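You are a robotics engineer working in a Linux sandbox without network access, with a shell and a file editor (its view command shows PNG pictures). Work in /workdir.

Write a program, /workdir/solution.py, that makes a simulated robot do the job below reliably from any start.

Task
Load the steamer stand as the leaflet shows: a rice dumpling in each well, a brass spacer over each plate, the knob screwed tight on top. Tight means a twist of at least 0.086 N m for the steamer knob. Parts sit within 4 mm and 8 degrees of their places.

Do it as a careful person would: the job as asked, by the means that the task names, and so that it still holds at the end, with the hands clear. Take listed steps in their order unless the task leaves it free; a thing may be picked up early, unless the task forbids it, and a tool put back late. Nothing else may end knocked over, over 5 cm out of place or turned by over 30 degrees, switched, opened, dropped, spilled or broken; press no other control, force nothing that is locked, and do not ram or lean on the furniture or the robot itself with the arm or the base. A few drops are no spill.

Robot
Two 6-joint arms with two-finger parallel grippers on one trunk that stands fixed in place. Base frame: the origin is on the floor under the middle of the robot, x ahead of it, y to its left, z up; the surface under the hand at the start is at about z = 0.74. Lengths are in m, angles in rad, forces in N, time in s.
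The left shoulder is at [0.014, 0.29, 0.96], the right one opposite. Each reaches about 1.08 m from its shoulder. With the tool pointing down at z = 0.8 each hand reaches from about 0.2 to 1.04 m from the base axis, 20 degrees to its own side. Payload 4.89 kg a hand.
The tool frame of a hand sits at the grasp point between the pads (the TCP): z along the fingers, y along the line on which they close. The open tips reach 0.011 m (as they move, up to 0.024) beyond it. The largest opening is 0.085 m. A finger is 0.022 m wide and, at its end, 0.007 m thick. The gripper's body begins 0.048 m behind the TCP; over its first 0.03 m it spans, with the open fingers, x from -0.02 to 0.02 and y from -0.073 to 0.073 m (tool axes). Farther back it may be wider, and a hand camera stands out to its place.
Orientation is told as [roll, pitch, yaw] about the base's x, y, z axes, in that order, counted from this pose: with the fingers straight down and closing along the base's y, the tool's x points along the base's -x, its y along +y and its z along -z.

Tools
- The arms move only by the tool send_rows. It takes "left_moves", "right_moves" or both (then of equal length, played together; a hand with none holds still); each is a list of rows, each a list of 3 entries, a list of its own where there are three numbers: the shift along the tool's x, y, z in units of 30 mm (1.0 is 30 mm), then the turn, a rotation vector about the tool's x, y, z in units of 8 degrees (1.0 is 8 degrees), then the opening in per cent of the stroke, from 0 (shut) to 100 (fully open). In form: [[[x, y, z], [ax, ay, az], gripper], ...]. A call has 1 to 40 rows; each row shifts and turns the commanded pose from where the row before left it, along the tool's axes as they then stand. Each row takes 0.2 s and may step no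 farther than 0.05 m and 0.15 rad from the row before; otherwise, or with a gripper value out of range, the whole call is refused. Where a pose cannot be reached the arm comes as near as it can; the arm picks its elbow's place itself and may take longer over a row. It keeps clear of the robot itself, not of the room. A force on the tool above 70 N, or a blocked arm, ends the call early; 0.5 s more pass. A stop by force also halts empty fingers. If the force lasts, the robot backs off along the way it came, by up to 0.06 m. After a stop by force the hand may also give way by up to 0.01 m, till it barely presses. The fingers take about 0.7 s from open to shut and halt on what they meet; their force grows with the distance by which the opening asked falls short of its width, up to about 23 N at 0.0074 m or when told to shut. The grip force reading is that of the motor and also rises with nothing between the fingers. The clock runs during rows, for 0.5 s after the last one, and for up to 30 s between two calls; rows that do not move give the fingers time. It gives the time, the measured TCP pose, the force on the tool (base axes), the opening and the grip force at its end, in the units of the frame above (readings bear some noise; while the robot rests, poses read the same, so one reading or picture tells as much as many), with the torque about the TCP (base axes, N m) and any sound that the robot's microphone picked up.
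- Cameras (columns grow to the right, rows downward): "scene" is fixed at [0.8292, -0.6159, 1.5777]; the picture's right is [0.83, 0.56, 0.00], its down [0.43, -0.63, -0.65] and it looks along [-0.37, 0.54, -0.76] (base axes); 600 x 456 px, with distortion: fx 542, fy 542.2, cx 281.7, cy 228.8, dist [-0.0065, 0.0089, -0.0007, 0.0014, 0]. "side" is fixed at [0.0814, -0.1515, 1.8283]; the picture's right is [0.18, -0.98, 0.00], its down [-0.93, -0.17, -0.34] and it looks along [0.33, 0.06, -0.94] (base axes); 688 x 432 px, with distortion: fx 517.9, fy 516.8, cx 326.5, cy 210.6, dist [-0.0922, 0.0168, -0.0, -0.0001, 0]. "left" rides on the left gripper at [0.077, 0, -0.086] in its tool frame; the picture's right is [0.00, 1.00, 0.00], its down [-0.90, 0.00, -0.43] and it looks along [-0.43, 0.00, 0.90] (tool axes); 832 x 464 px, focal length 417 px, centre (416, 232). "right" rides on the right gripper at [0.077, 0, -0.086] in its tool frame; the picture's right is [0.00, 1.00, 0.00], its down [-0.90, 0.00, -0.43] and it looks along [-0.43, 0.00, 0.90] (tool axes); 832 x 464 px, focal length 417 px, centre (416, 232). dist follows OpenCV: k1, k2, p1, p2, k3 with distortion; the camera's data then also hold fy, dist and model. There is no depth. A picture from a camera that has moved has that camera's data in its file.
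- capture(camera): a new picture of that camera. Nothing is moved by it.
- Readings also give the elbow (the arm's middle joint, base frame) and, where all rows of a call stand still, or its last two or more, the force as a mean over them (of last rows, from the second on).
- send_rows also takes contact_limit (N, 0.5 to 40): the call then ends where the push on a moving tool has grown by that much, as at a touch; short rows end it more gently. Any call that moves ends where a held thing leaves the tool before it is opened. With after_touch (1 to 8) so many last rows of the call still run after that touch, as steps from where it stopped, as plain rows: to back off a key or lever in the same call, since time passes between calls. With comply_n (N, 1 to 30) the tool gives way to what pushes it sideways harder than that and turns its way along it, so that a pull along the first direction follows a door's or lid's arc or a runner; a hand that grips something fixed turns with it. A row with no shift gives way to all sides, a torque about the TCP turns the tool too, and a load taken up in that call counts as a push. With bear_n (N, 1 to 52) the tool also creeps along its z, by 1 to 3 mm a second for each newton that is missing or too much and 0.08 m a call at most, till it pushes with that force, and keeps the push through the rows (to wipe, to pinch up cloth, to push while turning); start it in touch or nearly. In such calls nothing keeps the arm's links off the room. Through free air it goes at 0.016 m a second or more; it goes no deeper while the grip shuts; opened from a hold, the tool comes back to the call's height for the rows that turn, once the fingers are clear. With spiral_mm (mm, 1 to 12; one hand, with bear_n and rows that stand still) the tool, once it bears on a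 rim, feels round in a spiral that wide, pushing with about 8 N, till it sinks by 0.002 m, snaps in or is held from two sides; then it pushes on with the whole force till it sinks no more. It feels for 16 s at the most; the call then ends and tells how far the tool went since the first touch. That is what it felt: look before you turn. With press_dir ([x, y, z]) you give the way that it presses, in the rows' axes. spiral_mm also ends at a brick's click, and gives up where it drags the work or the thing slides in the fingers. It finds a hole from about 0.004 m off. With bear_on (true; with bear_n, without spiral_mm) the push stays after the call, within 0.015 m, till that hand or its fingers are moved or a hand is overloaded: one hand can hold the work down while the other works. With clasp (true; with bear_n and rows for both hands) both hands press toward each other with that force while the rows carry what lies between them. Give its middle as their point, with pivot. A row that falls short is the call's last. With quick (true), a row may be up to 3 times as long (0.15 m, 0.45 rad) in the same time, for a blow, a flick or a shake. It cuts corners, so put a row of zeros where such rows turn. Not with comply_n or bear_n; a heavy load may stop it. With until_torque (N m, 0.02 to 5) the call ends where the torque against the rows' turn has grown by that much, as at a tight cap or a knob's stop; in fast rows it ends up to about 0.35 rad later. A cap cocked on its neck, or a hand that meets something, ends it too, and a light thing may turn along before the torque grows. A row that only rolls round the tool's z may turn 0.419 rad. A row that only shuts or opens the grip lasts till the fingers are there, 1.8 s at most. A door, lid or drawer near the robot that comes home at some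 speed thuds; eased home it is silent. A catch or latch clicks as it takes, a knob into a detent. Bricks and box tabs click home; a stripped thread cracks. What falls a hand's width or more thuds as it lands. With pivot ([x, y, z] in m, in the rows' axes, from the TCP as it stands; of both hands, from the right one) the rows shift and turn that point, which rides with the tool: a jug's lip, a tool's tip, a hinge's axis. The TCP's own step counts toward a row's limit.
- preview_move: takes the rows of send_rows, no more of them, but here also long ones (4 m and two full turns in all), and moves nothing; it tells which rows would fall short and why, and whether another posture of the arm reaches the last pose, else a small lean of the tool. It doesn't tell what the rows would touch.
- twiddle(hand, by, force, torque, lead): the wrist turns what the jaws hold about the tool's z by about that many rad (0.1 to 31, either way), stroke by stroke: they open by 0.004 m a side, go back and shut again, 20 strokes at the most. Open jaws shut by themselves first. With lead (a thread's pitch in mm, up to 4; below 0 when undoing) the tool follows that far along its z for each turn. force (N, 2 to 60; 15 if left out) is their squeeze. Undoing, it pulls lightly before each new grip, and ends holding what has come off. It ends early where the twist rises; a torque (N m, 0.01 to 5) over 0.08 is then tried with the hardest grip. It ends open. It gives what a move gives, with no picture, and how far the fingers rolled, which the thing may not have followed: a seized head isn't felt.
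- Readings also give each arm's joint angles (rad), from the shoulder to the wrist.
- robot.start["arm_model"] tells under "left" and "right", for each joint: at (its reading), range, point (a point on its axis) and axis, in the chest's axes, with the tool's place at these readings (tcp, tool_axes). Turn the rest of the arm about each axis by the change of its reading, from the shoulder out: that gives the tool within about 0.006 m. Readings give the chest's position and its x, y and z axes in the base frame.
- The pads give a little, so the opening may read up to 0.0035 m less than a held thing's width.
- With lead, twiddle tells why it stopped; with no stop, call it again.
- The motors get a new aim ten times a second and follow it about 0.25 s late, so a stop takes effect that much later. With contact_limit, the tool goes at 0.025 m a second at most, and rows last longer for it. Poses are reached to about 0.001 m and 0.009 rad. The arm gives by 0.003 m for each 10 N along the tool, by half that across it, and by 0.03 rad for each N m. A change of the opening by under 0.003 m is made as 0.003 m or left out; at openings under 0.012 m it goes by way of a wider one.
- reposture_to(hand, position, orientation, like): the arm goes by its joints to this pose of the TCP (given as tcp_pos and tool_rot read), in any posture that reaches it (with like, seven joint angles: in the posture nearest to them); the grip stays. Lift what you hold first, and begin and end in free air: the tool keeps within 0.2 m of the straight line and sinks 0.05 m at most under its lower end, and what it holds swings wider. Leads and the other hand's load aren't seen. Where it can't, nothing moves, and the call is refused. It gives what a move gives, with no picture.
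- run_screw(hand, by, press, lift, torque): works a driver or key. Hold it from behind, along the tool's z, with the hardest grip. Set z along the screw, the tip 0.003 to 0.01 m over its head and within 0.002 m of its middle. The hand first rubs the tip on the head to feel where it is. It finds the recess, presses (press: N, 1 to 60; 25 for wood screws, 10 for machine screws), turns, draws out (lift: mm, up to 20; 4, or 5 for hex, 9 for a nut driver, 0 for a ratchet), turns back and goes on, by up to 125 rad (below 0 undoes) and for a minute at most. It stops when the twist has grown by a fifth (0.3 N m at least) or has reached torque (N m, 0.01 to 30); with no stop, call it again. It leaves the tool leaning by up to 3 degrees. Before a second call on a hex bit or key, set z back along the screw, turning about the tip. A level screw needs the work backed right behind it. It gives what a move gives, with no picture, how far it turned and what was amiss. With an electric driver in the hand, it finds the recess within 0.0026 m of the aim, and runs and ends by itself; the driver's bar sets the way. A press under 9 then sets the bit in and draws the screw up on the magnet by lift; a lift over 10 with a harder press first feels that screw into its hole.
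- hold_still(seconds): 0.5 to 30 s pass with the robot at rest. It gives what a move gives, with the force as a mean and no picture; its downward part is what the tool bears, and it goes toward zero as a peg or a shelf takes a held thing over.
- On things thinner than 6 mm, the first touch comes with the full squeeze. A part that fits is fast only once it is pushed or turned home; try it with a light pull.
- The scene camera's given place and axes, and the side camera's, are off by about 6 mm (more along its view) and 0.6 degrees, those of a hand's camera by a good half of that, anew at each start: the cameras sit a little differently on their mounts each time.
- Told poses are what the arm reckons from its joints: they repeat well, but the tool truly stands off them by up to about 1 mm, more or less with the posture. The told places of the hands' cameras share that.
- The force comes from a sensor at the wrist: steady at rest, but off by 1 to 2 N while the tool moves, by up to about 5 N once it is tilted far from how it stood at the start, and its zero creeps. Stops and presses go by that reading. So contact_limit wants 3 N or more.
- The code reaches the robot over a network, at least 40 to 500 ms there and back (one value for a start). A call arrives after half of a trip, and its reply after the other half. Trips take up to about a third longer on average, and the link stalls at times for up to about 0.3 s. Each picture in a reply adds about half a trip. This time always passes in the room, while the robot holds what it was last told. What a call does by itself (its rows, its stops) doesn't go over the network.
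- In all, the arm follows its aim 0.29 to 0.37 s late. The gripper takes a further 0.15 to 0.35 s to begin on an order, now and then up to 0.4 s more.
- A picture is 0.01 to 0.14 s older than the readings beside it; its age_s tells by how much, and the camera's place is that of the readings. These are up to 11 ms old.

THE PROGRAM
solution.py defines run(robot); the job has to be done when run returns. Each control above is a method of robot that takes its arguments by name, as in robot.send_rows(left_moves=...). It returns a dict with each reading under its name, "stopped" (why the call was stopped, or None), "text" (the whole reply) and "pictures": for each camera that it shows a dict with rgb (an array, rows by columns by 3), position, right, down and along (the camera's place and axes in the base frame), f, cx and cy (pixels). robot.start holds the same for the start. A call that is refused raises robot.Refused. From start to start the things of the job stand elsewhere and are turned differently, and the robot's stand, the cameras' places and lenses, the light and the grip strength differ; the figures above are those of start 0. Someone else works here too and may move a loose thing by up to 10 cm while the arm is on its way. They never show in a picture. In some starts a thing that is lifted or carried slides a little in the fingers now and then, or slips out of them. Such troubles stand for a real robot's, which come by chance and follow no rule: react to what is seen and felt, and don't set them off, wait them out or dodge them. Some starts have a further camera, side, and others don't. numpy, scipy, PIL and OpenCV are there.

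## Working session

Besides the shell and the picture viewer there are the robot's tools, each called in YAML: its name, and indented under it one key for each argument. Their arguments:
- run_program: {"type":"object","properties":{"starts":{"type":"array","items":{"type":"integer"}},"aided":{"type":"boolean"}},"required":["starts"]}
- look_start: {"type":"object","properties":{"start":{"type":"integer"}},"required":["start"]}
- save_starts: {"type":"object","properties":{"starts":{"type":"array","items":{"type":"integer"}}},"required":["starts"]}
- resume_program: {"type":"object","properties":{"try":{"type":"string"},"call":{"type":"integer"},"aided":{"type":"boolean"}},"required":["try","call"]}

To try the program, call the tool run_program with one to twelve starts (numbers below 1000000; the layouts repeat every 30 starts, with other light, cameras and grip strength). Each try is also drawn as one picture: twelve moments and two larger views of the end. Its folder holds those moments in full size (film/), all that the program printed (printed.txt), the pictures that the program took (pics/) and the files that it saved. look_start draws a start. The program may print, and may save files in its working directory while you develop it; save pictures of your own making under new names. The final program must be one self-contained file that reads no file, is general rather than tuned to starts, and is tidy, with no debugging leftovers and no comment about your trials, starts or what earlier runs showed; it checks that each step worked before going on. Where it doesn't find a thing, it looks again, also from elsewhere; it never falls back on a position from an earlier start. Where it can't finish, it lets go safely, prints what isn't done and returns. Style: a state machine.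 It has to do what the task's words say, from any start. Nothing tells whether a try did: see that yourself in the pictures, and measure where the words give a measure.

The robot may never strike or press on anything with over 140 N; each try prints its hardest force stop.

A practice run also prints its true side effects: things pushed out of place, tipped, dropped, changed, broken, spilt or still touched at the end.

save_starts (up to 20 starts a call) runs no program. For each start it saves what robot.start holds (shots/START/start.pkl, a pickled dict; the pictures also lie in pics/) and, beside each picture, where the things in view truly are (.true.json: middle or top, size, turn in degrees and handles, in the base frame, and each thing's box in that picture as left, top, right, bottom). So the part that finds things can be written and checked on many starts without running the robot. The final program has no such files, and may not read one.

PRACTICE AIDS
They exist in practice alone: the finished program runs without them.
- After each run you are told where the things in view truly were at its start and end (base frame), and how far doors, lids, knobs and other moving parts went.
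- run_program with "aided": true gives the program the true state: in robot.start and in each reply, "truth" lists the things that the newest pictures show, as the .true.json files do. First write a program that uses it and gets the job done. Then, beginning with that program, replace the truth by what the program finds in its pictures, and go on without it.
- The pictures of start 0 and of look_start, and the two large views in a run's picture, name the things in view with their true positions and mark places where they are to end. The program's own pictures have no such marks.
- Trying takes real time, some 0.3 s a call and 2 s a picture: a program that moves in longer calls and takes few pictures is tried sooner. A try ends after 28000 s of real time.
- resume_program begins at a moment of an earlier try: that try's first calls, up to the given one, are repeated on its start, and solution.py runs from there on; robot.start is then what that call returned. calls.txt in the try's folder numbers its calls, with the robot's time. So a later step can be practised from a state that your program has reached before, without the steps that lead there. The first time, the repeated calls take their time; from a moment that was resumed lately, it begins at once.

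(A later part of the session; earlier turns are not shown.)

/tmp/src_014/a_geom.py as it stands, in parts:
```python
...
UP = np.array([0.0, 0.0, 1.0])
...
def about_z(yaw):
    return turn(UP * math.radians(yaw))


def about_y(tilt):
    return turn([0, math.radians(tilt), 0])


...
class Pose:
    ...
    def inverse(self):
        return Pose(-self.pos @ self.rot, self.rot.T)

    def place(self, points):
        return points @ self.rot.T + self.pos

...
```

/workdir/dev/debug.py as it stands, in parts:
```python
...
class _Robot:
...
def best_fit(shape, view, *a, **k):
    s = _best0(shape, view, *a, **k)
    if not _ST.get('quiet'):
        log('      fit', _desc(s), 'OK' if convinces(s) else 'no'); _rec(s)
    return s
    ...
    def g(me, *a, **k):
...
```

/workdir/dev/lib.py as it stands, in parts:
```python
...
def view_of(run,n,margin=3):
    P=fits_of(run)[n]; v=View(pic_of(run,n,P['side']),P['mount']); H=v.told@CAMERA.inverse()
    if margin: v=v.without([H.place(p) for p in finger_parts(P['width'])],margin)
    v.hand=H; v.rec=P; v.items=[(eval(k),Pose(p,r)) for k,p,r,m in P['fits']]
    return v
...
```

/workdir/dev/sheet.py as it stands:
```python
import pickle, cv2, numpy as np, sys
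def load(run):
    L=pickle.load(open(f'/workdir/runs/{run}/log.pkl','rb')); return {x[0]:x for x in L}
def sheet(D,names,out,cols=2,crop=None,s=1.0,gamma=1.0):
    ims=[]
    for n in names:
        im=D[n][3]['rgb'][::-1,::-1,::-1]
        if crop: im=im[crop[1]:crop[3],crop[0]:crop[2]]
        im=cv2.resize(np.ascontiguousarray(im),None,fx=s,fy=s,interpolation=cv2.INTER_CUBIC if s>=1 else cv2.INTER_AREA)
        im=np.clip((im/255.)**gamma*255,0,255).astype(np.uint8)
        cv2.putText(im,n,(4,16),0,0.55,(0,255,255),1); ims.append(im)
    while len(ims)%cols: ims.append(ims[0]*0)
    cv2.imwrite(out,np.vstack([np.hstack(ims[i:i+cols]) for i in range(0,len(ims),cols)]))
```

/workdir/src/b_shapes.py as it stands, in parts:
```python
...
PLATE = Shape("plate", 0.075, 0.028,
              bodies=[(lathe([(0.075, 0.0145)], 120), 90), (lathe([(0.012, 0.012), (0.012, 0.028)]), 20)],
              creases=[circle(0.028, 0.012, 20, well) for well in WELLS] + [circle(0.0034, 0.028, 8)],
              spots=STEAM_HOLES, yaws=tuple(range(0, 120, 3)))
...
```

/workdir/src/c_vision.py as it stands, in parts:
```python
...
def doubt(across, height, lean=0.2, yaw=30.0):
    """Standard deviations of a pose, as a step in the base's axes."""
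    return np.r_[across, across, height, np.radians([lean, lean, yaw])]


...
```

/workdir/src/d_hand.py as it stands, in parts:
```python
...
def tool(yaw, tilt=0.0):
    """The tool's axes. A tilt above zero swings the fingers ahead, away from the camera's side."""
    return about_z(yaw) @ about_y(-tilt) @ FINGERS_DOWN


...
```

```bash
cd /workdir; for p in plate spacer knob; do echo $p; grep -h -B1 "held \[" runs/02[56]*/log.txt | grep "fit $p" | sed 's/.*m=\([0-9.]*\) .*sp=\([0-9]*\).*/\1:\2/' | sort | tr '\n' ' '; echo; done
python3 - <<'E'
exec(open('/workdir/dev/lib.py').read())
v=view_of('026_start0',207,0); H=v.hand
held=Pose(np.array([0.0199,0,0.0337]), tool(0,37).T@about_z(153+7-0))
print(v.items[0][1].yaw, (H@held).yaw, H.inverse().place(v.items[0][1].pos))
held=Pose(held.pos, (H.inverse()@Pose(H.pos,about_z(v.items[0][1].yaw))).rot)
line = np.arange(-12, 13) * 0.0007
shifts = np.dstack(np.meshgrid(line, 0.0, line)).reshape(-1, 3)
shifts = np.vstack([shifts + (0, side, 0) for side in (-0.0007, 0, 0.0007)]) @ H.rot.T
pads=H@Pose(UP*0.018)
for sw in (0,2,-2,4,-4,6,-6,9,-9):
    t=time.time(); g=pads@Pose(np.zeros(3),about_y(sw))@pads.inverse()@H@held
    s=best_fit(PLATE,v,[Pose(g.pos,g.rot@about_z(y)) for y in range(-21,22,3)],shifts,doubt(.002,.002,3))
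    print(sw,f'{s.match:.2f}',s.spots,s.pose.pos*1000,f'{s.pose.lean:.1f} {s.pose.yaw:.1f} {time.time()-t:.2f}')
E
```

```text
plate
0.35:11 0.42:15 0.43:10 0.43:14 0.49:12 0.49:18 0.50:8 0.50:9 0.52:4 0.52:7 0.52:8 0.52:9 0.53:14 0.53:16 0.53:7 0.54:5 0.54:8 0.55:14 0.55:7 0.55:8 0.56:10 0.56:12 0.56:7 0.57:5 0.57:6 0.57:7 0.58:13 0.59:2 0.60:10 0.60:11 0.60:12 0.60:12 0.60:12 0.60:14 0.60:6 0.61:11 0.61:12 0.61:12 0.61:13 0.61:13 0.61:13 0.61:13 0.61:4 0.61:5 0.61:9 0.62:12 0.62:13 0.62:9 0.63:11 0.63:12 0.63:12 0.63:12 0.63:12 0.63:7 0.63:8 0.64:11 0.64:12 0.64:12 0.64:13 0.64:4 0.65:10 0.65:12 0.65:12 0.65:5 0.65:9 0.66:11 0.66:11 0.66:12 0.66:13 0.66:2 0.66:9 0.67:10 0.67:12 0.67:12 0.67:8 0.68:12 0.68:12 0.68:12 0.68:12 0.68:13 0.69:12 0.69:13 0.69:8 0.70:11 0.70:12 0.70:12 0.71:10 0.71:12 0.74:10 
spacer
0.68:0 0.72:0 0.73:0 0.77:0 0.77:0 0.78:0 0.80:0 0.80:0 0.80:0 0.80:0 0.82:0 0.82:0 0.82:0 0.82:0 0.82:0 0.82:0 0.82:0 0.82:0 0.83:0 0.83:0 0.83:0 0.83:0 0.83:0 0.83:0 0.85:0 0.85:0 0.85:0 0.85:0 0.85:0 0.85:0 0.85:0 0.85:0 0.85:0 0.87:0 0.87:0 0.87:0 0.87:0 0.87:0 0.87:0 0.87:0 0.87:0 0.87:0 0.87:0 0.88:0 0.88:0 0.88:0 0.88:0 0.90:0 0.90:0 0.90:0 0.90:0 0.90:0 0.90:0 0.93:0 
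knob
0.67:0 0.72:0 0.74:0 0.74:0 0.74:0 0.74:0 0.74:0 0.76:0 
173.56951551012173 152.87873871326744 [0.02 0.   0.03]
0 0.16 4 [388.81  31.46 922.94] 0.4 173.4 0.48
2 0.17 4 [388.53  32.09 922.13] 1.3 174.9 0.34
-2 0.54 7 [390.18  30.72 920.37] 3.1 -179.6 0.34
4 0.26 2 [386.49  30.9  920.54] 2.4 -176.6 0.34
-4 0.34 7 [391.11  30.98 922.56] 5.4 -178.4 0.34
6 0.15 2 [386.42  31.5  926.79] 6.5 168.8 0.31
-6 0.30 4 [391.33  30.82 923.78] 6.5 -178.3 0.31
9 0.18 3 [385.38  31.97 925.47] 9.1 155.6 0.31
-9 0.27 6 [391.66  31.1  922.51] 8.2 -178.9 0.31
```

```bash
cd /workdir; for s in 1 4; do sed -n '/^aim \[knob/,$p' runs/026_start$s/log.txt | grep -v "^JUDGE" | cut -c1-420; done; for s in 2 10 13; do grep -h "by=10" runs/026_start$s/log.txt | tail -1 | cut -c1-400; done
```

```text
aim [knob] t=704.8 call=460 cpu=47
    #461 look right yaw=41
      fit knob m=0.74 sh=1.00 sp=0 p=[446.3 113.3 924.3] lean=0.8  OK
      held [-0.2 -0.1 37.5] moved [-0.1 -0.2  0.2] [-0.1  0.2  0. ] 
      fit plate m=0.87 sh=0.76 sp=12 p=[448.3 113.6 844.5] lean=0.2 err=[ 0.3 -0.4  0.5] tilt=0 dyaw=0.5 OK
      top [448.3 113.6 844.3] yaw=-148.5 err=[ 0.3 -0.4  0.3] tilt=0 dyaw=0.5
screw_knob [knob] t=704.8 call=461 cpu=47
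    #462 t=706.4 r [447.9 114.5 950.9] w=30.0 g=23.5 Fz=0.3 
    #463 t=707.6 r [447.8 114.4 941.9] w=30.0 g=23.8 Fz=-0.2 
    #464 t=709.4 r [446.9 114.2 934.4] w=29.6 g=23.9 Fz=0.3 contact_limit=4 {'stopped': "stopped in row 5 (right hand): TOUCH; the commanded pose now lies on the row's line, as far along as the tool got", 'stopped in row 5 (right hand)': "TOUCH; the commanded pose now lies on the row's line, as far along as the tool got"}
tighten [knob] t=709.4 call=464 cpu=47
    #465 t=750.2 r [447.4 114.6 933.9] w=44.5 g=0.1 Fz=1.0 hand=right by=10 force=15 torque=0.12 lead=1.0 {'fingers rolled': 10.001, 'strokes': 5}
    #466 t=791.3 r [447.  114.6 932.4] w=44.1 g=0.0 Fz=0.3 hand=right by=10 force=15 torque=0.12 lead=1.0 {'fingers rolled': 10.001, 'strokes': 5}
    #467 t=833.3 r [447.3 114.4 930.9] w=43.7 g=0.0 Fz=1.3 hand=right by=10 force=15 torque=0.12 lead=1.0 {'fingers rolled': 10.001, 'strokes': 4}
    #468 t=880.6 r [448.  114.4 929.7] w=42.9 g=0.0 Fz=0.9 hand=right by=10 force=15 torque=0.12 lead=1.0 {'stopped': 'the twist at the wrist rose to the torque asked for', 'fingers rolled': 7.54, 'strokes': 5}
    #469 t=881.9 r [447.9 114.4 929.7] w=46.7 g=0.0 Fz=0.8 
    #470 t=883.3 r [447.9 114.1 969.3] w=46.7 g=0.1 Fz=1.4 
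check [knob] t=883.3 call=470 cpu=47
    #471 look right yaw=27
      fit plate m=0.70 sh=0.94 sp=17 p=[447.4 112.7 844.3] lean=0.2 err=[ 0.4 -0.4  0.3] tilt=0 dyaw=0.1 OK
      top [447.4 112.7 844.2] yaw=-149.9 err=[ 0.4 -0.4  0.2] tilt=0 dyaw=0.1
      fit knob m=0.81 sh=1.00 sp=0 p=[446.5 112.4 892.5] lean=0.1  OK
      wells {0: array([ 1.3, -0.1, -0.1]), 1: array([ 2. ,  3.4, -0. ]), 2: array([-0.4,  1.1, -0.2])} last None 40
finish [knob] t=883.3 call=471 cpu=48
    #472 t=888.3 r [ 448.8 -559.3 1080.4] w=46.7 g=0.0 Fz=1.0 
aim [knob] t=752.8 call=437 cpu=43
    #438 look right yaw=39
      fit knob m=0.74 sh=1.00 sp=0 p=[384.1  33.  925.2] lean=1.1  OK
      held [ 0.4 -0.2 37. ] moved [-0.2 -0.4  0.6] [-0.5  0.5 -0. ] 
      fit plate m=0.88 sh=0.78 sp=12 p=[384.2  33.7 844.6] lean=0.2 err=[1.2 1.8 0.6] tilt=0 dyaw=-0.5 OK
      top [384.3  33.8 844.5] yaw=-140.5 err=[1.2 1.8 0.5] tilt=0 dyaw=-0.5
screw_knob [knob] t=752.8 call=438 cpu=43
    #439 t=754.8 r [383.3  32.5 950.1] w=30.0 g=23.5 Fz=-0.2 {'head pan, tilt': [0.248, 1.066]}
    #440 t=756.2 r [383.4  33.4 941.2] w=30.0 g=23.8 Fz=-0.6 {'head pan, tilt': [0.248, 1.066]}
    #441 t=758.0 r [383.2  32.8 934.2] w=29.6 g=24.0 Fz=-1.4 contact_limit=4 {'stopped': "stopped in row 5 (right hand): TOUCH; the commanded pose now lies on the row's line, as far along as the tool got", 'head pan, tilt': [0.248, 1.066], 'stopped in row 5 (right hand)': "TOUCH; the commanded pose now lies on the row's line, as far along as the tool got"}
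tighten [knob] t=758.0 call=441 cpu=43
    #442 t=799.7 r [383.3  34.7 933.6] w=44.0 g=0.0 Fz=-0.3 hand=right by=10 force=15 torque=0.12 lead=1.0 {'head pan, tilt': [0.248, 1.066], 'fingers rolled': 10.001, 'strokes': 5}
    #443 t=843.7 r [383.6  34.4 933.1] w=43.6 g=0.0 Fz=-0.1 hand=right by=10 force=15 torque=0.12 lead=1.0 {'head pan, tilt': [0.248, 1.066], 'fingers rolled': 10.001, 'strokes': 5}
    #444 t=886.5 r [383.6  34.3 932.6] w=43.6 g=0.1 Fz=-0.8 hand=right by=10 force=15 torque=0.12 lead=1.0 {'head pan, tilt': [0.248, 1.066], 'fingers rolled': 10.001, 'strokes': 4}
    #445 t=935.3 r [383.7  33.9 932. ] w=43.6 g=0.1 Fz=0.3 hand=right by=10 force=15 torque=0.12 lead=1.0 {'stopped': 'the twist at the wrist rose to the torque asked for', 'head pan, tilt': [0.248, 1.066], 'fingers rolled': 7.889, 'strokes': 5}
    #446 t=936.7 r [383.7  33.9 932. ] w=47.6 g=0.1 Fz=0.1 {'head pan, tilt': [0.248, 1.066]}
    #447 t=938.4 r [383.7  33.6 972.1] w=47.6 g=0.0 Fz=-0.3 {'head pan, tilt': [0.248, 1.066]}
check [knob] t=938.4 call=447 cpu=43
    #448 look right yaw=67
      fit plate m=0.65 sh=0.95 sp=17 p=[384.8  35.2 844.7] lean=0.2 err=[-0.2  1.2  0.7] tilt=0 dyaw=0.2 OK
      top [384.9  35.3 844.5] yaw=-142.8 err=[-0.1  1.3  0.5] tilt=0 dyaw=0.2
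      fit knob m=0.67 sh=1.00 sp=0 p=[384.5  34.8 892.2] lean=0.1  OK
      wells {0: array([ 0.7, -0.6, -0.2]), 1: array([ 0.2,  0. , -0.2]), 2: array([ 0.3,  0.6, -0.1])} last None 37
finish [knob] t=938.4 call=448 cpu=43
    #449 t=943.3 r [ 450.5 -561.1 1081.6] w=47.6 g=0.0 Fz=-0.2 {'head pan, tilt': [0.248, 1.066]}
    #541 t=999.9 r [476.6 -54.4 927.5] w=43.5 g=0.0 Fz=-0.4 hand=right by=10 force=15 torque=0.12 lead=1.0 {'stopped': 'the twist at the wrist rose to the torque asked for', 'fingers rolled': 7.505, 'strokes': 5}
    #463 t=764.3 r [511.6  45.  927.8] w=43.6 g=0.1 Fz=0.3 hand=right by=10 force=15 torque=0.12 lead=1.0 {'stopped': 'the twist at the wrist rose to the torque asked for', 'fingers rolled': 7.54, 'strokes': 5}
    #518 t=867.6 r [750.5  32.  928.5] w=45.6 g=0.0 Fz=0.2 hand=right by=10 force=15 torque=0.12 lead=1.0 {'stopped': 'the twist at the wrist rose to the torque asked for', 'fingers rolled': 7.662, 'strokes': 5}
```

```bash
cd /workdir; for r in runs/02[456]*; do sed -n '/^check \[knob/,$p' $r/log.txt | grep "fit knob" | cut -c1-80; done; for r in runs/02[56]*; do grep -A6 "^check \[spacer" $r/log.txt | grep "fit spacer" | sed 's/.*m=\([0-9.]*\).*err=/\1 /;s/tilt.*//' | tr '\n' ' '; done; echo;  for r in runs/02[56]*; do grep -A3 "^check \[plate" $r/log.txt | grep "fit plate" | sed 's/.*m=\([0-9.]*\).*sp=\([0-9]*\).*err=/\1 \2 /;s/tilt.*//' | tr '\n' ' '; done; cp solution.py dev/sol_026.py; cat > /tmp/knobtest.py <<'E'
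import numpy as np
def run(robot):
    def row(d,g): return robot.send_rows(right_moves=[[[0,0,0],[0,0,d/8],g]]+[[[0,0,0],[0,0,0],g]]*2)
    r=row(0,0); r=row(0,0); print('w',r['right_gripper_width'],r['right_torque'])
    for d in [0.5]*5+[-0.5]*14+[-3]*4:
        r=row(d,0); print(d,round(np.degrees(r['right_tool_rot'][2]),1),r['right_torque'][2],r['right_force'][2],end=' | ')
E
cp /tmp/knobtest.py solution.py; grep -n "twiddle" runs/026_start10/calls.txt | cut -c1-100
```

```text
      fit knob m=0.74 sh=1.00 sp=0 p=[498.4  -2.7 892. ] lean=0.2  OK
      fit knob m=0.72 sh=1.00 sp=0 p=[506.6 -51.3 892.3] lean=0.2  OK
      fit knob m=0.83 sh=1.00 sp=0 p=[479.3  37.9 891.1] lean=0.1  OK
      fit knob m=0.81 sh=1.00 sp=0 p=[446.5 112.4 892.5] lean=0.1  OK
      fit knob m=0.75 sh=1.00 sp=0 p=[512.1  44.3 892.3] lean=0.2  OK
      fit knob m=0.67 sh=1.00 sp=0 p=[750.2  32.7 889.9] lean=0.2  OK
      fit knob m=0.78 sh=1.00 sp=0 p=[478.4 -54.3 893.3] lean=0.1  OK
      fit knob m=0.67 sh=1.00 sp=0 p=[384.5  34.8 892.2] lean=0.1  OK
0.83 [-0.1  1.6 -1.5]  0.88 [ 0.1  1.1 -2. ]  0.87 [-0.4  0.2 -0.1]  0.87 [-0.2  1.  -0.5]  0.88 [-0.1  0.7 -0.4]  0.90 [ 0.8  1.7 -0.1]  0.87 [ 1.8  2.5 -0.7]  0.82 [ 2.1  1.4 -0.6]  0.80 [-0.2 -0.2 -0. ]  0.87 [ 1.2  0.7 -0.3]  0.82 [ 1.9  1.1 -0.8]  0.82 [-0.8  0.2 -0.8]  0.88 [ 0.9 -0.1  1.3]  0.88 [2.  0.8 0.5]  0.82 [0.4 0.5 0.8]  0.87 [ 0.5  0.1 -0.3]  0.90 [0.3 0.2 0.1]  0.83 [ 0.2 -0.   0.2]  0.67 [ 0.8  2.7 -1.8]  0.85 [ 1.4  2.4 -1.9]  0.70 [ 2.3  1.6 -1.7]  0.88 [1.6 0.7 1.1]  0.80 [ 0.7 -0.4  1.4]  0.73 [1.4 0.  1.1]  0.85 [2.  2.1 0.2]  0.90 [ 1.6  2.8 -0. ]  0.78 [0.3 2.1 0.7]  
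0.81 18 [ 0.4 -0.6  0.5]  0.69 17 [ 0.1 -0.1  0.1]  0.77 18 [ 0.2 -0.5  0.5]  0.80 18 [ 0.5 -0.2  1.7]  0.78 18 [ 1.  -0.1  0.1]  0.62 17 [ 1.  -0.2  0.3]  0.61 15 [0.6 0.2 0.3]  0.73 18 [0.4 0.6 1.4]  0.62 16 [ 0.8 -0.4  1. ]  0.65 15 [0.6 0.6 2.2]  0.72 18 [0.4 0.5 1. ]  0.68 16 [-0.2  0.2  1. ]  0.78 18 [0.2 0.5 0.7]  0.84 18 [ 0.7 -0.3  0.4]  0.31 1 [-5.   5.7 48.8]  0.77 18 [-1.7  1.9  1. ]  0.72 16 [-1.3  1.   0.7]  0.72 16 [-1.5  1.8  0.8]  0.71 18 [-0.1  1.   1.5]  0.76 18 [-0.5  1.5  1.6]  0.66 16 [-0.1  1.4  1.5]  0.76 18 [ 1.2 -0.9  1.6]  0.66 17 [ 1.2 -0.9  1.6]  0.69 18 [ 1.4 -0.5  1.5]  0.78 18 [-0.4  0.2  1.3]  0.76 17 [-0.9 -0.7  1. ]  0.65 16 [-0.8 -0.4  1.4]  0.85 18 [-0.2 -0.1  0.8]  0.80 18 [0.1 0.  0.9]  0.69 18 [-0.1 -0.3  0.7]  460:460 635.9 s twiddle
461:461 677.1 s twiddle
462:462 717.9 s twiddle
463:463 764.3 s twiddle
```

resume_program:
  try: "026_start10"
  call: 463
  aided: true

```text
start 10: the program ran to its end; ended at 796 s after 25 calls; force stops 0; side effects: steamer knob is still touched; picture: runs/027_start10/film.png
truly, at the start (base frame, m): steamer stand middle [0.513, 0.045, 0.819], turned -167.0 degrees; steamer plate middle [0.362, 0.398, 0.762], turned -91.0 degrees; rice dumpling middle [0.378, -0.096, 0.761], turned 150.0 degrees; rice dumpling middle [0.403, -0.177, 0.761], turned 124.0 degrees; rice dumpling middle [0.398, -0.249, 0.761], turned 161.0 degrees; brass spacer middle [0.33, -0.088, 0.753], turned 87.0 degrees; steamer plate middle [0.36, 0.228, 0.762], turned -71.0 degrees; rice dumpling middle [0.46, -0.113, 0.761], turned 6.0 degrees; rice dumpling middle [0.472, -0.181, 0.761], turned 124.0 degrees; rice dumpling middle [0.467, -0.253, 0.761], turned 161.0 degrees; brass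 spacer middle [0.327, -0.142, 0.753], turned 87.0 degrees; steamer plate middle [0.523, 0.311, 0.762], turned -51.0 degrees; rice dumpling middle [0.529, -0.112, 0.761], turned -24.0 degrees; rice dumpling middle [0.541, -0.185, 0.761], turned 124.0 degrees; rice dumpling middle [0.563, -0.264, 0.762], turned 173.0 degrees; brass spacer middle [0.323, -0.196, 0.753], turned 87.0 degrees
truly, at the end (base frame, m): steamer stand middle [0.513, 0.045, 0.819], turned -167.0 degrees; steamer plate middle [0.514, 0.045, 0.858], turned 122.0 degrees; rice dumpling middle [0.513, 0.087, 0.864], turned -169.0 degrees; rice dumpling middle [0.55, 0.067, 0.818], turned 137.0 degrees; rice dumpling middle [0.476, 0.065, 0.818], turned 142.0 degrees; brass spacer middle [0.514, 0.045, 0.835], turned 109.0 degrees; steamer plate middle [0.513, 0.045, 0.812], turned -59.0 degrees; rice dumpling middle [0.514, 0.087, 0.772], turned -85.0 degrees; rice dumpling middle [0.515, 0.002, 0.818], turned -177.0 degrees; rice dumpling middle [0.478, 0.022, 0.864], turned -166.0 degrees; brass spacer middle [0.513, 0.045, 0.789], turned 110.0 degrees; steamer plate middle [0.514, 0.045, 0.766], turned -120.0 degrees; rice dumpling middle [0.477, 0.023, 0.772], turned -15.0 degrees; rice dumpling middle [0.551, 0.023, 0.772], turned -113.0 degrees; rice dumpling middle [0.552, 0.025, 0.864], turned 163.0 degrees; brass spacer middle [0.513, 0.046, 0.881], turned 147.0 degrees
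w 0.0288 [-0.03, 0.01, -0.01]
0.5 8.9 -0.01 0.7 | 0.5 8.4 0.09 0.4 | 0.5 7.9 0.11 0.4 | 0.5 7.5 0.1 0.5 | 0.5 7.0 0.09 0.1 | -0.5 6.9 -0.02 0.4 | -0.5 7.5 -0.12 0.5 | -0.5 7.9 -0.11 0.4 | -0.5 8.4 -0.12 0.5 | -0.5 8.8 -0.09 0.4 | -0.5 9.4 -0.11 0.4 | -0.5 9.8 -0.1 0.3 | -0.5 10.4 -0.11 0.3 | -0.5 10.8 -0.08 0.5 | -0.5 11.4 -0.11 0.3 | -0.5 11.8 -0.11 0.4 | -0.5 12.5 -0.08 0.8 | -0.5 12.9 -0.08 0.8 | -0.5 13.5 -0.09 0.7 | -3 16.7 -0.09 1.4 | -3 19.4 -0.07 0.3 | -3 22.3 -0.05 0.5 | -3 25.5 -0.04 0.6 |
```

```bash
cd /workdir; cat > solution.py <<'E'
import numpy as np
def run(robot):
    def show(tag,r): print(tag,r['stopped'],round(np.degrees(r['right_tool_rot'][2]),1),r['right_tcp_pos'][2],r['right_torque'],r['right_force'],r['right_gripper_width'],r['time_s'])
    z=[[0,0,0],[0,0,0],0]
    show('open',robot.hold_still(seconds=0.5))
    show('grip',robot.send_rows(right_moves=[z]))
    show('turn',robot.send_rows(right_moves=[z]*6+[[[0,0,0],[0,0,1/8],0]]*30,bear_n=8,until_torque=0.14))
    for k in range(3): show('still',robot.hold_still(seconds=0.5))
    show('press',robot.send_rows(right_moves=[z]*6,bear_n=8,bear_on=True))
    for k in range(12):
        r=robot.send_rows(right_moves=[[[0,0,0],[0,0,-1.5/8],0],z,z]); print(round(np.degrees(r['right_tool_rot'][2]),1),r['right_torque'][2],r['right_force'][2],end=' | ')
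E
```

```text
(no output)
```

resume_program:
  try: "026_start10"
  call: 463
  aided: true

```text
start 10: the program ran to its end; ended at 791 s after 19 calls; force stops 0; side effects: steamer knob is still touched; picture: runs/028_start10/film.png
truly, at the start (base frame, m): steamer stand middle [0.513, 0.045, 0.819], turned -167.0 degrees; steamer plate middle [0.362, 0.398, 0.762], turned -91.0 degrees; rice dumpling middle [0.378, -0.096, 0.761], turned 150.0 degrees; rice dumpling middle [0.403, -0.177, 0.761], turned 124.0 degrees; rice dumpling middle [0.398, -0.249, 0.761], turned 161.0 degrees; brass spacer middle [0.33, -0.088, 0.753], turned 87.0 degrees; steamer plate middle [0.36, 0.228, 0.762], turned -71.0 degrees; rice dumpling middle [0.46, -0.113, 0.761], turned 6.0 degrees; rice dumpling middle [0.472, -0.181, 0.761], turned 124.0 degrees; rice dumpling middle [0.467, -0.253, 0.761], turned 161.0 degrees; brass spacer middle [0.327, -0.142, 0.753], turned 87.0 degrees; steamer plate middle [0.523, 0.311, 0.762], turned -51.0 degrees; rice dumpling middle [0.529, -0.112, 0.761], turned -24.0 degrees; rice dumpling middle [0.541, -0.185, 0.761], turned 124.0 degrees; rice dumpling middle [0.563, -0.264, 0.762], turned 173.0 degrees; brass spacer middle [0.323, -0.196, 0.753], turned 87.0 degrees
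truly, at the end (base frame, m): steamer stand middle [0.513, 0.045, 0.819], turned -167.0 degrees; steamer plate middle [0.514, 0.045, 0.858], turned 122.0 degrees; rice dumpling middle [0.513, 0.087, 0.864], turned -169.0 degrees; rice dumpling middle [0.477, 0.065, 0.818], turned 142.0 degrees; steamer plate middle [0.514, 0.045, 0.812], turned -59.0 degrees; rice dumpling middle [0.515, 0.002, 0.818], turned -177.0 degrees; rice dumpling middle [0.478, 0.022, 0.864], turned -167.0 degrees; steamer plate middle [0.514, 0.045, 0.766], turned -120.0 degrees; rice dumpling middle [0.477, 0.023, 0.772], turned -15.0 degrees; rice dumpling middle [0.552, 0.025, 0.864], turned 163.0 degrees; brass spacer middle [0.514, 0.046, 0.881], turned 147.0 degrees; steamer knob middle [0.513, 0.045, 0.904], turned -1.0 degrees; steamer leaflet middle [0.764, 0.068, 0.873], turned -96.0 degrees; dumpling tray middle [0.433, -0.179, 0.746], turned -93.0 degrees; steamer plate board middle [0.443, 0.312, 0.744], turned -91.0 degrees; blue napkin middle [0.643, 0.619, 0.754], its own corners [[0.664, 0.649, 0.741], [0.718, 0.597, 0.742], [0.69, 0.567, 0.749], [0.551, 0.701, 0.741]], 33% lying open
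open None 8.9 0.9281 [-0.01, 0.03, -0.02] [0.0, 0.1, 0.0] 0.0436 765.4
grip None 9.0 0.9282 [-0.03, 0.03, -0.01] [-0.1, 0.2, 0.5] 0.0288 766.8
turn stopped in row 12 (right hand): the torque grew by the amount asked; the commanded pose is now the measured one 4.6 0.9282 [0.04, 0.03, -0.15] [-0.2, -0.2, 1.3] 0.0288 770.6
still None 4.6 0.9282 [0.06, 0.04, -0.01] [0.2, -0.3, 0.7] 0.0288 771.7
still None 4.6 0.9282 [0.01, 0.06, -0.01] [0.2, 0.0, 0.8] 0.0288 772.7
still None 4.6 0.9282 [0.05, 0.03, -0.03] [0.0, -0.3, 0.8] 0.0288 773.8
press None 4.6 0.9281 [0.0, 0.14, -0.01] [-1.0, -1.5, 9.5] 0.0288 775.6
5.9 -0.11 6.3 | 7.3 -0.11 7.4 | 8.8 -0.12 6.8 | 10.5 -0.1 7.0 | 11.9 -0.12 7.3 | 13.3 -0.09 6.7 | 14.9 -0.11 6.5 | 16.6 -0.1 7.9 | 18.1 -0.09 8.3 | 19.5 -0.09 7.1 | 20.9 -0.08 6.6 | 22.4 -0.09 7.1 |
```

```bash
cd /workdir; cat > solution.py <<'E'
import numpy as np
def run(robot):
    z=[[0,0,0],[0,0,0],0]
    print('zero',[robot.hold_still(seconds=0.5)['right_torque'][2] for k in range(4)])
    robot.send_rows(right_moves=[z])
    for k in range(26):
        r=robot.send_rows(right_moves=[z]*(5 if k==0 else 0)+[[[0,0,0],[0,0,1.5/8],0]]*2,bear_n=14,bear_on=True)
        print(round(np.degrees(r['right_tool_rot'][2]),1),r['right_torque'][2],r['right_force'][2],r.get('heard') or '',end=' | ')
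        if r.get('heard') or r['stopped']: print(r['stopped']); break
E
```

```text
(no output)
```

resume_program:
  try: "026_start10"
  call: 463

```text
start 10: the program ran to its end; ended at 798 s after 31 calls; force stops 0; side effects: steamer knob is still touched; picture: runs/029_start10/film.png
truly, at the start (base frame, m): steamer stand middle [0.513, 0.045, 0.819], turned -167.0 degrees; steamer plate middle [0.362, 0.398, 0.762], turned -91.0 degrees; rice dumpling middle [0.378, -0.096, 0.761], turned 150.0 degrees; rice dumpling middle [0.403, -0.177, 0.761], turned 124.0 degrees; rice dumpling middle [0.398, -0.249, 0.761], turned 161.0 degrees; brass spacer middle [0.33, -0.088, 0.753], turned 87.0 degrees; steamer plate middle [0.36, 0.228, 0.762], turned -71.0 degrees; rice dumpling middle [0.46, -0.113, 0.761], turned 6.0 degrees; rice dumpling middle [0.472, -0.181, 0.761], turned 124.0 degrees; rice dumpling middle [0.467, -0.253, 0.761], turned 161.0 degrees; brass spacer middle [0.327, -0.142, 0.753], turned 87.0 degrees; steamer plate middle [0.523, 0.311, 0.762], turned -51.0 degrees; rice dumpling middle [0.529, -0.112, 0.761], turned -24.0 degrees; rice dumpling middle [0.541, -0.185, 0.761], turned 124.0 degrees; rice dumpling middle [0.563, -0.264, 0.762], turned 173.0 degrees; brass spacer middle [0.323, -0.196, 0.753], turned 87.0 degrees
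truly, at the end (base frame, m): steamer stand middle [0.514, 0.046, 0.819], turned -170.0 degrees; steamer plate middle [0.514, 0.045, 0.858], turned 118.0 degrees; rice dumpling middle [0.516, 0.088, 0.864], turned -173.0 degrees; rice dumpling middle [0.478, 0.068, 0.818], turned 139.0 degrees; steamer plate middle [0.514, 0.045, 0.812], turned -62.0 degrees; rice dumpling middle [0.513, 0.003, 0.818], turned 180.0 degrees; rice dumpling middle [0.477, 0.025, 0.864], turned -170.0 degrees; steamer plate middle [0.514, 0.045, 0.766], turned -123.0 degrees; rice dumpling middle [0.477, 0.025, 0.772], turned -18.0 degrees; rice dumpling middle [0.551, 0.023, 0.864], turned 159.0 degrees; brass spacer middle [0.514, 0.046, 0.881], turned 143.0 degrees; steamer knob middle [0.514, 0.046, 0.904], turned -56.0 degrees; steamer leaflet middle [0.764, 0.068, 0.873], turned -96.0 degrees; dumpling tray middle [0.433, -0.179, 0.746], turned -93.0 degrees; steamer plate board middle [0.443, 0.312, 0.744], turned -91.0 degrees; blue napkin middle [0.643, 0.619, 0.754], its own corners [[0.664, 0.649, 0.741], [0.718, 0.597, 0.742], [0.69, 0.567, 0.749], [0.551, 0.701, 0.741]], 33% lying open
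zero [-0.02, -0.02, -0.01, -0.02]
6.5 0.11 13.3  | 3.3 0.14 15.1  | 0.6 0.14 13.1  | -2.4 0.17 15.4  | -5.3 0.19 13.3  | -8.3 0.23 13.9  | -11.4 0.24 13.0  | -14.2 0.27 13.8  | -17.2 0.29 13.8  | -20.1 0.32 16.2  | -23.0 0.32 13.3  | -26.3 0.37 14.0  | -29.1 0.43 11.7  | -32.1 0.41 13.4  | -35.1 0.44 13.1  | -38.1 0.38 12.6  | -41.0 0.35 13.9  | -44.3 0.34 11.8  | -47.3 0.32 11.4  | -50.2 0.25 14.5  | -53.3 0.26 11.0  | -56.5 0.23 12.4  | -59.4 0.21 13.1  | -62.4 0.17 12.9  | -65.4 0.18 12.9  | -68.4 0.14 14.1  |
```

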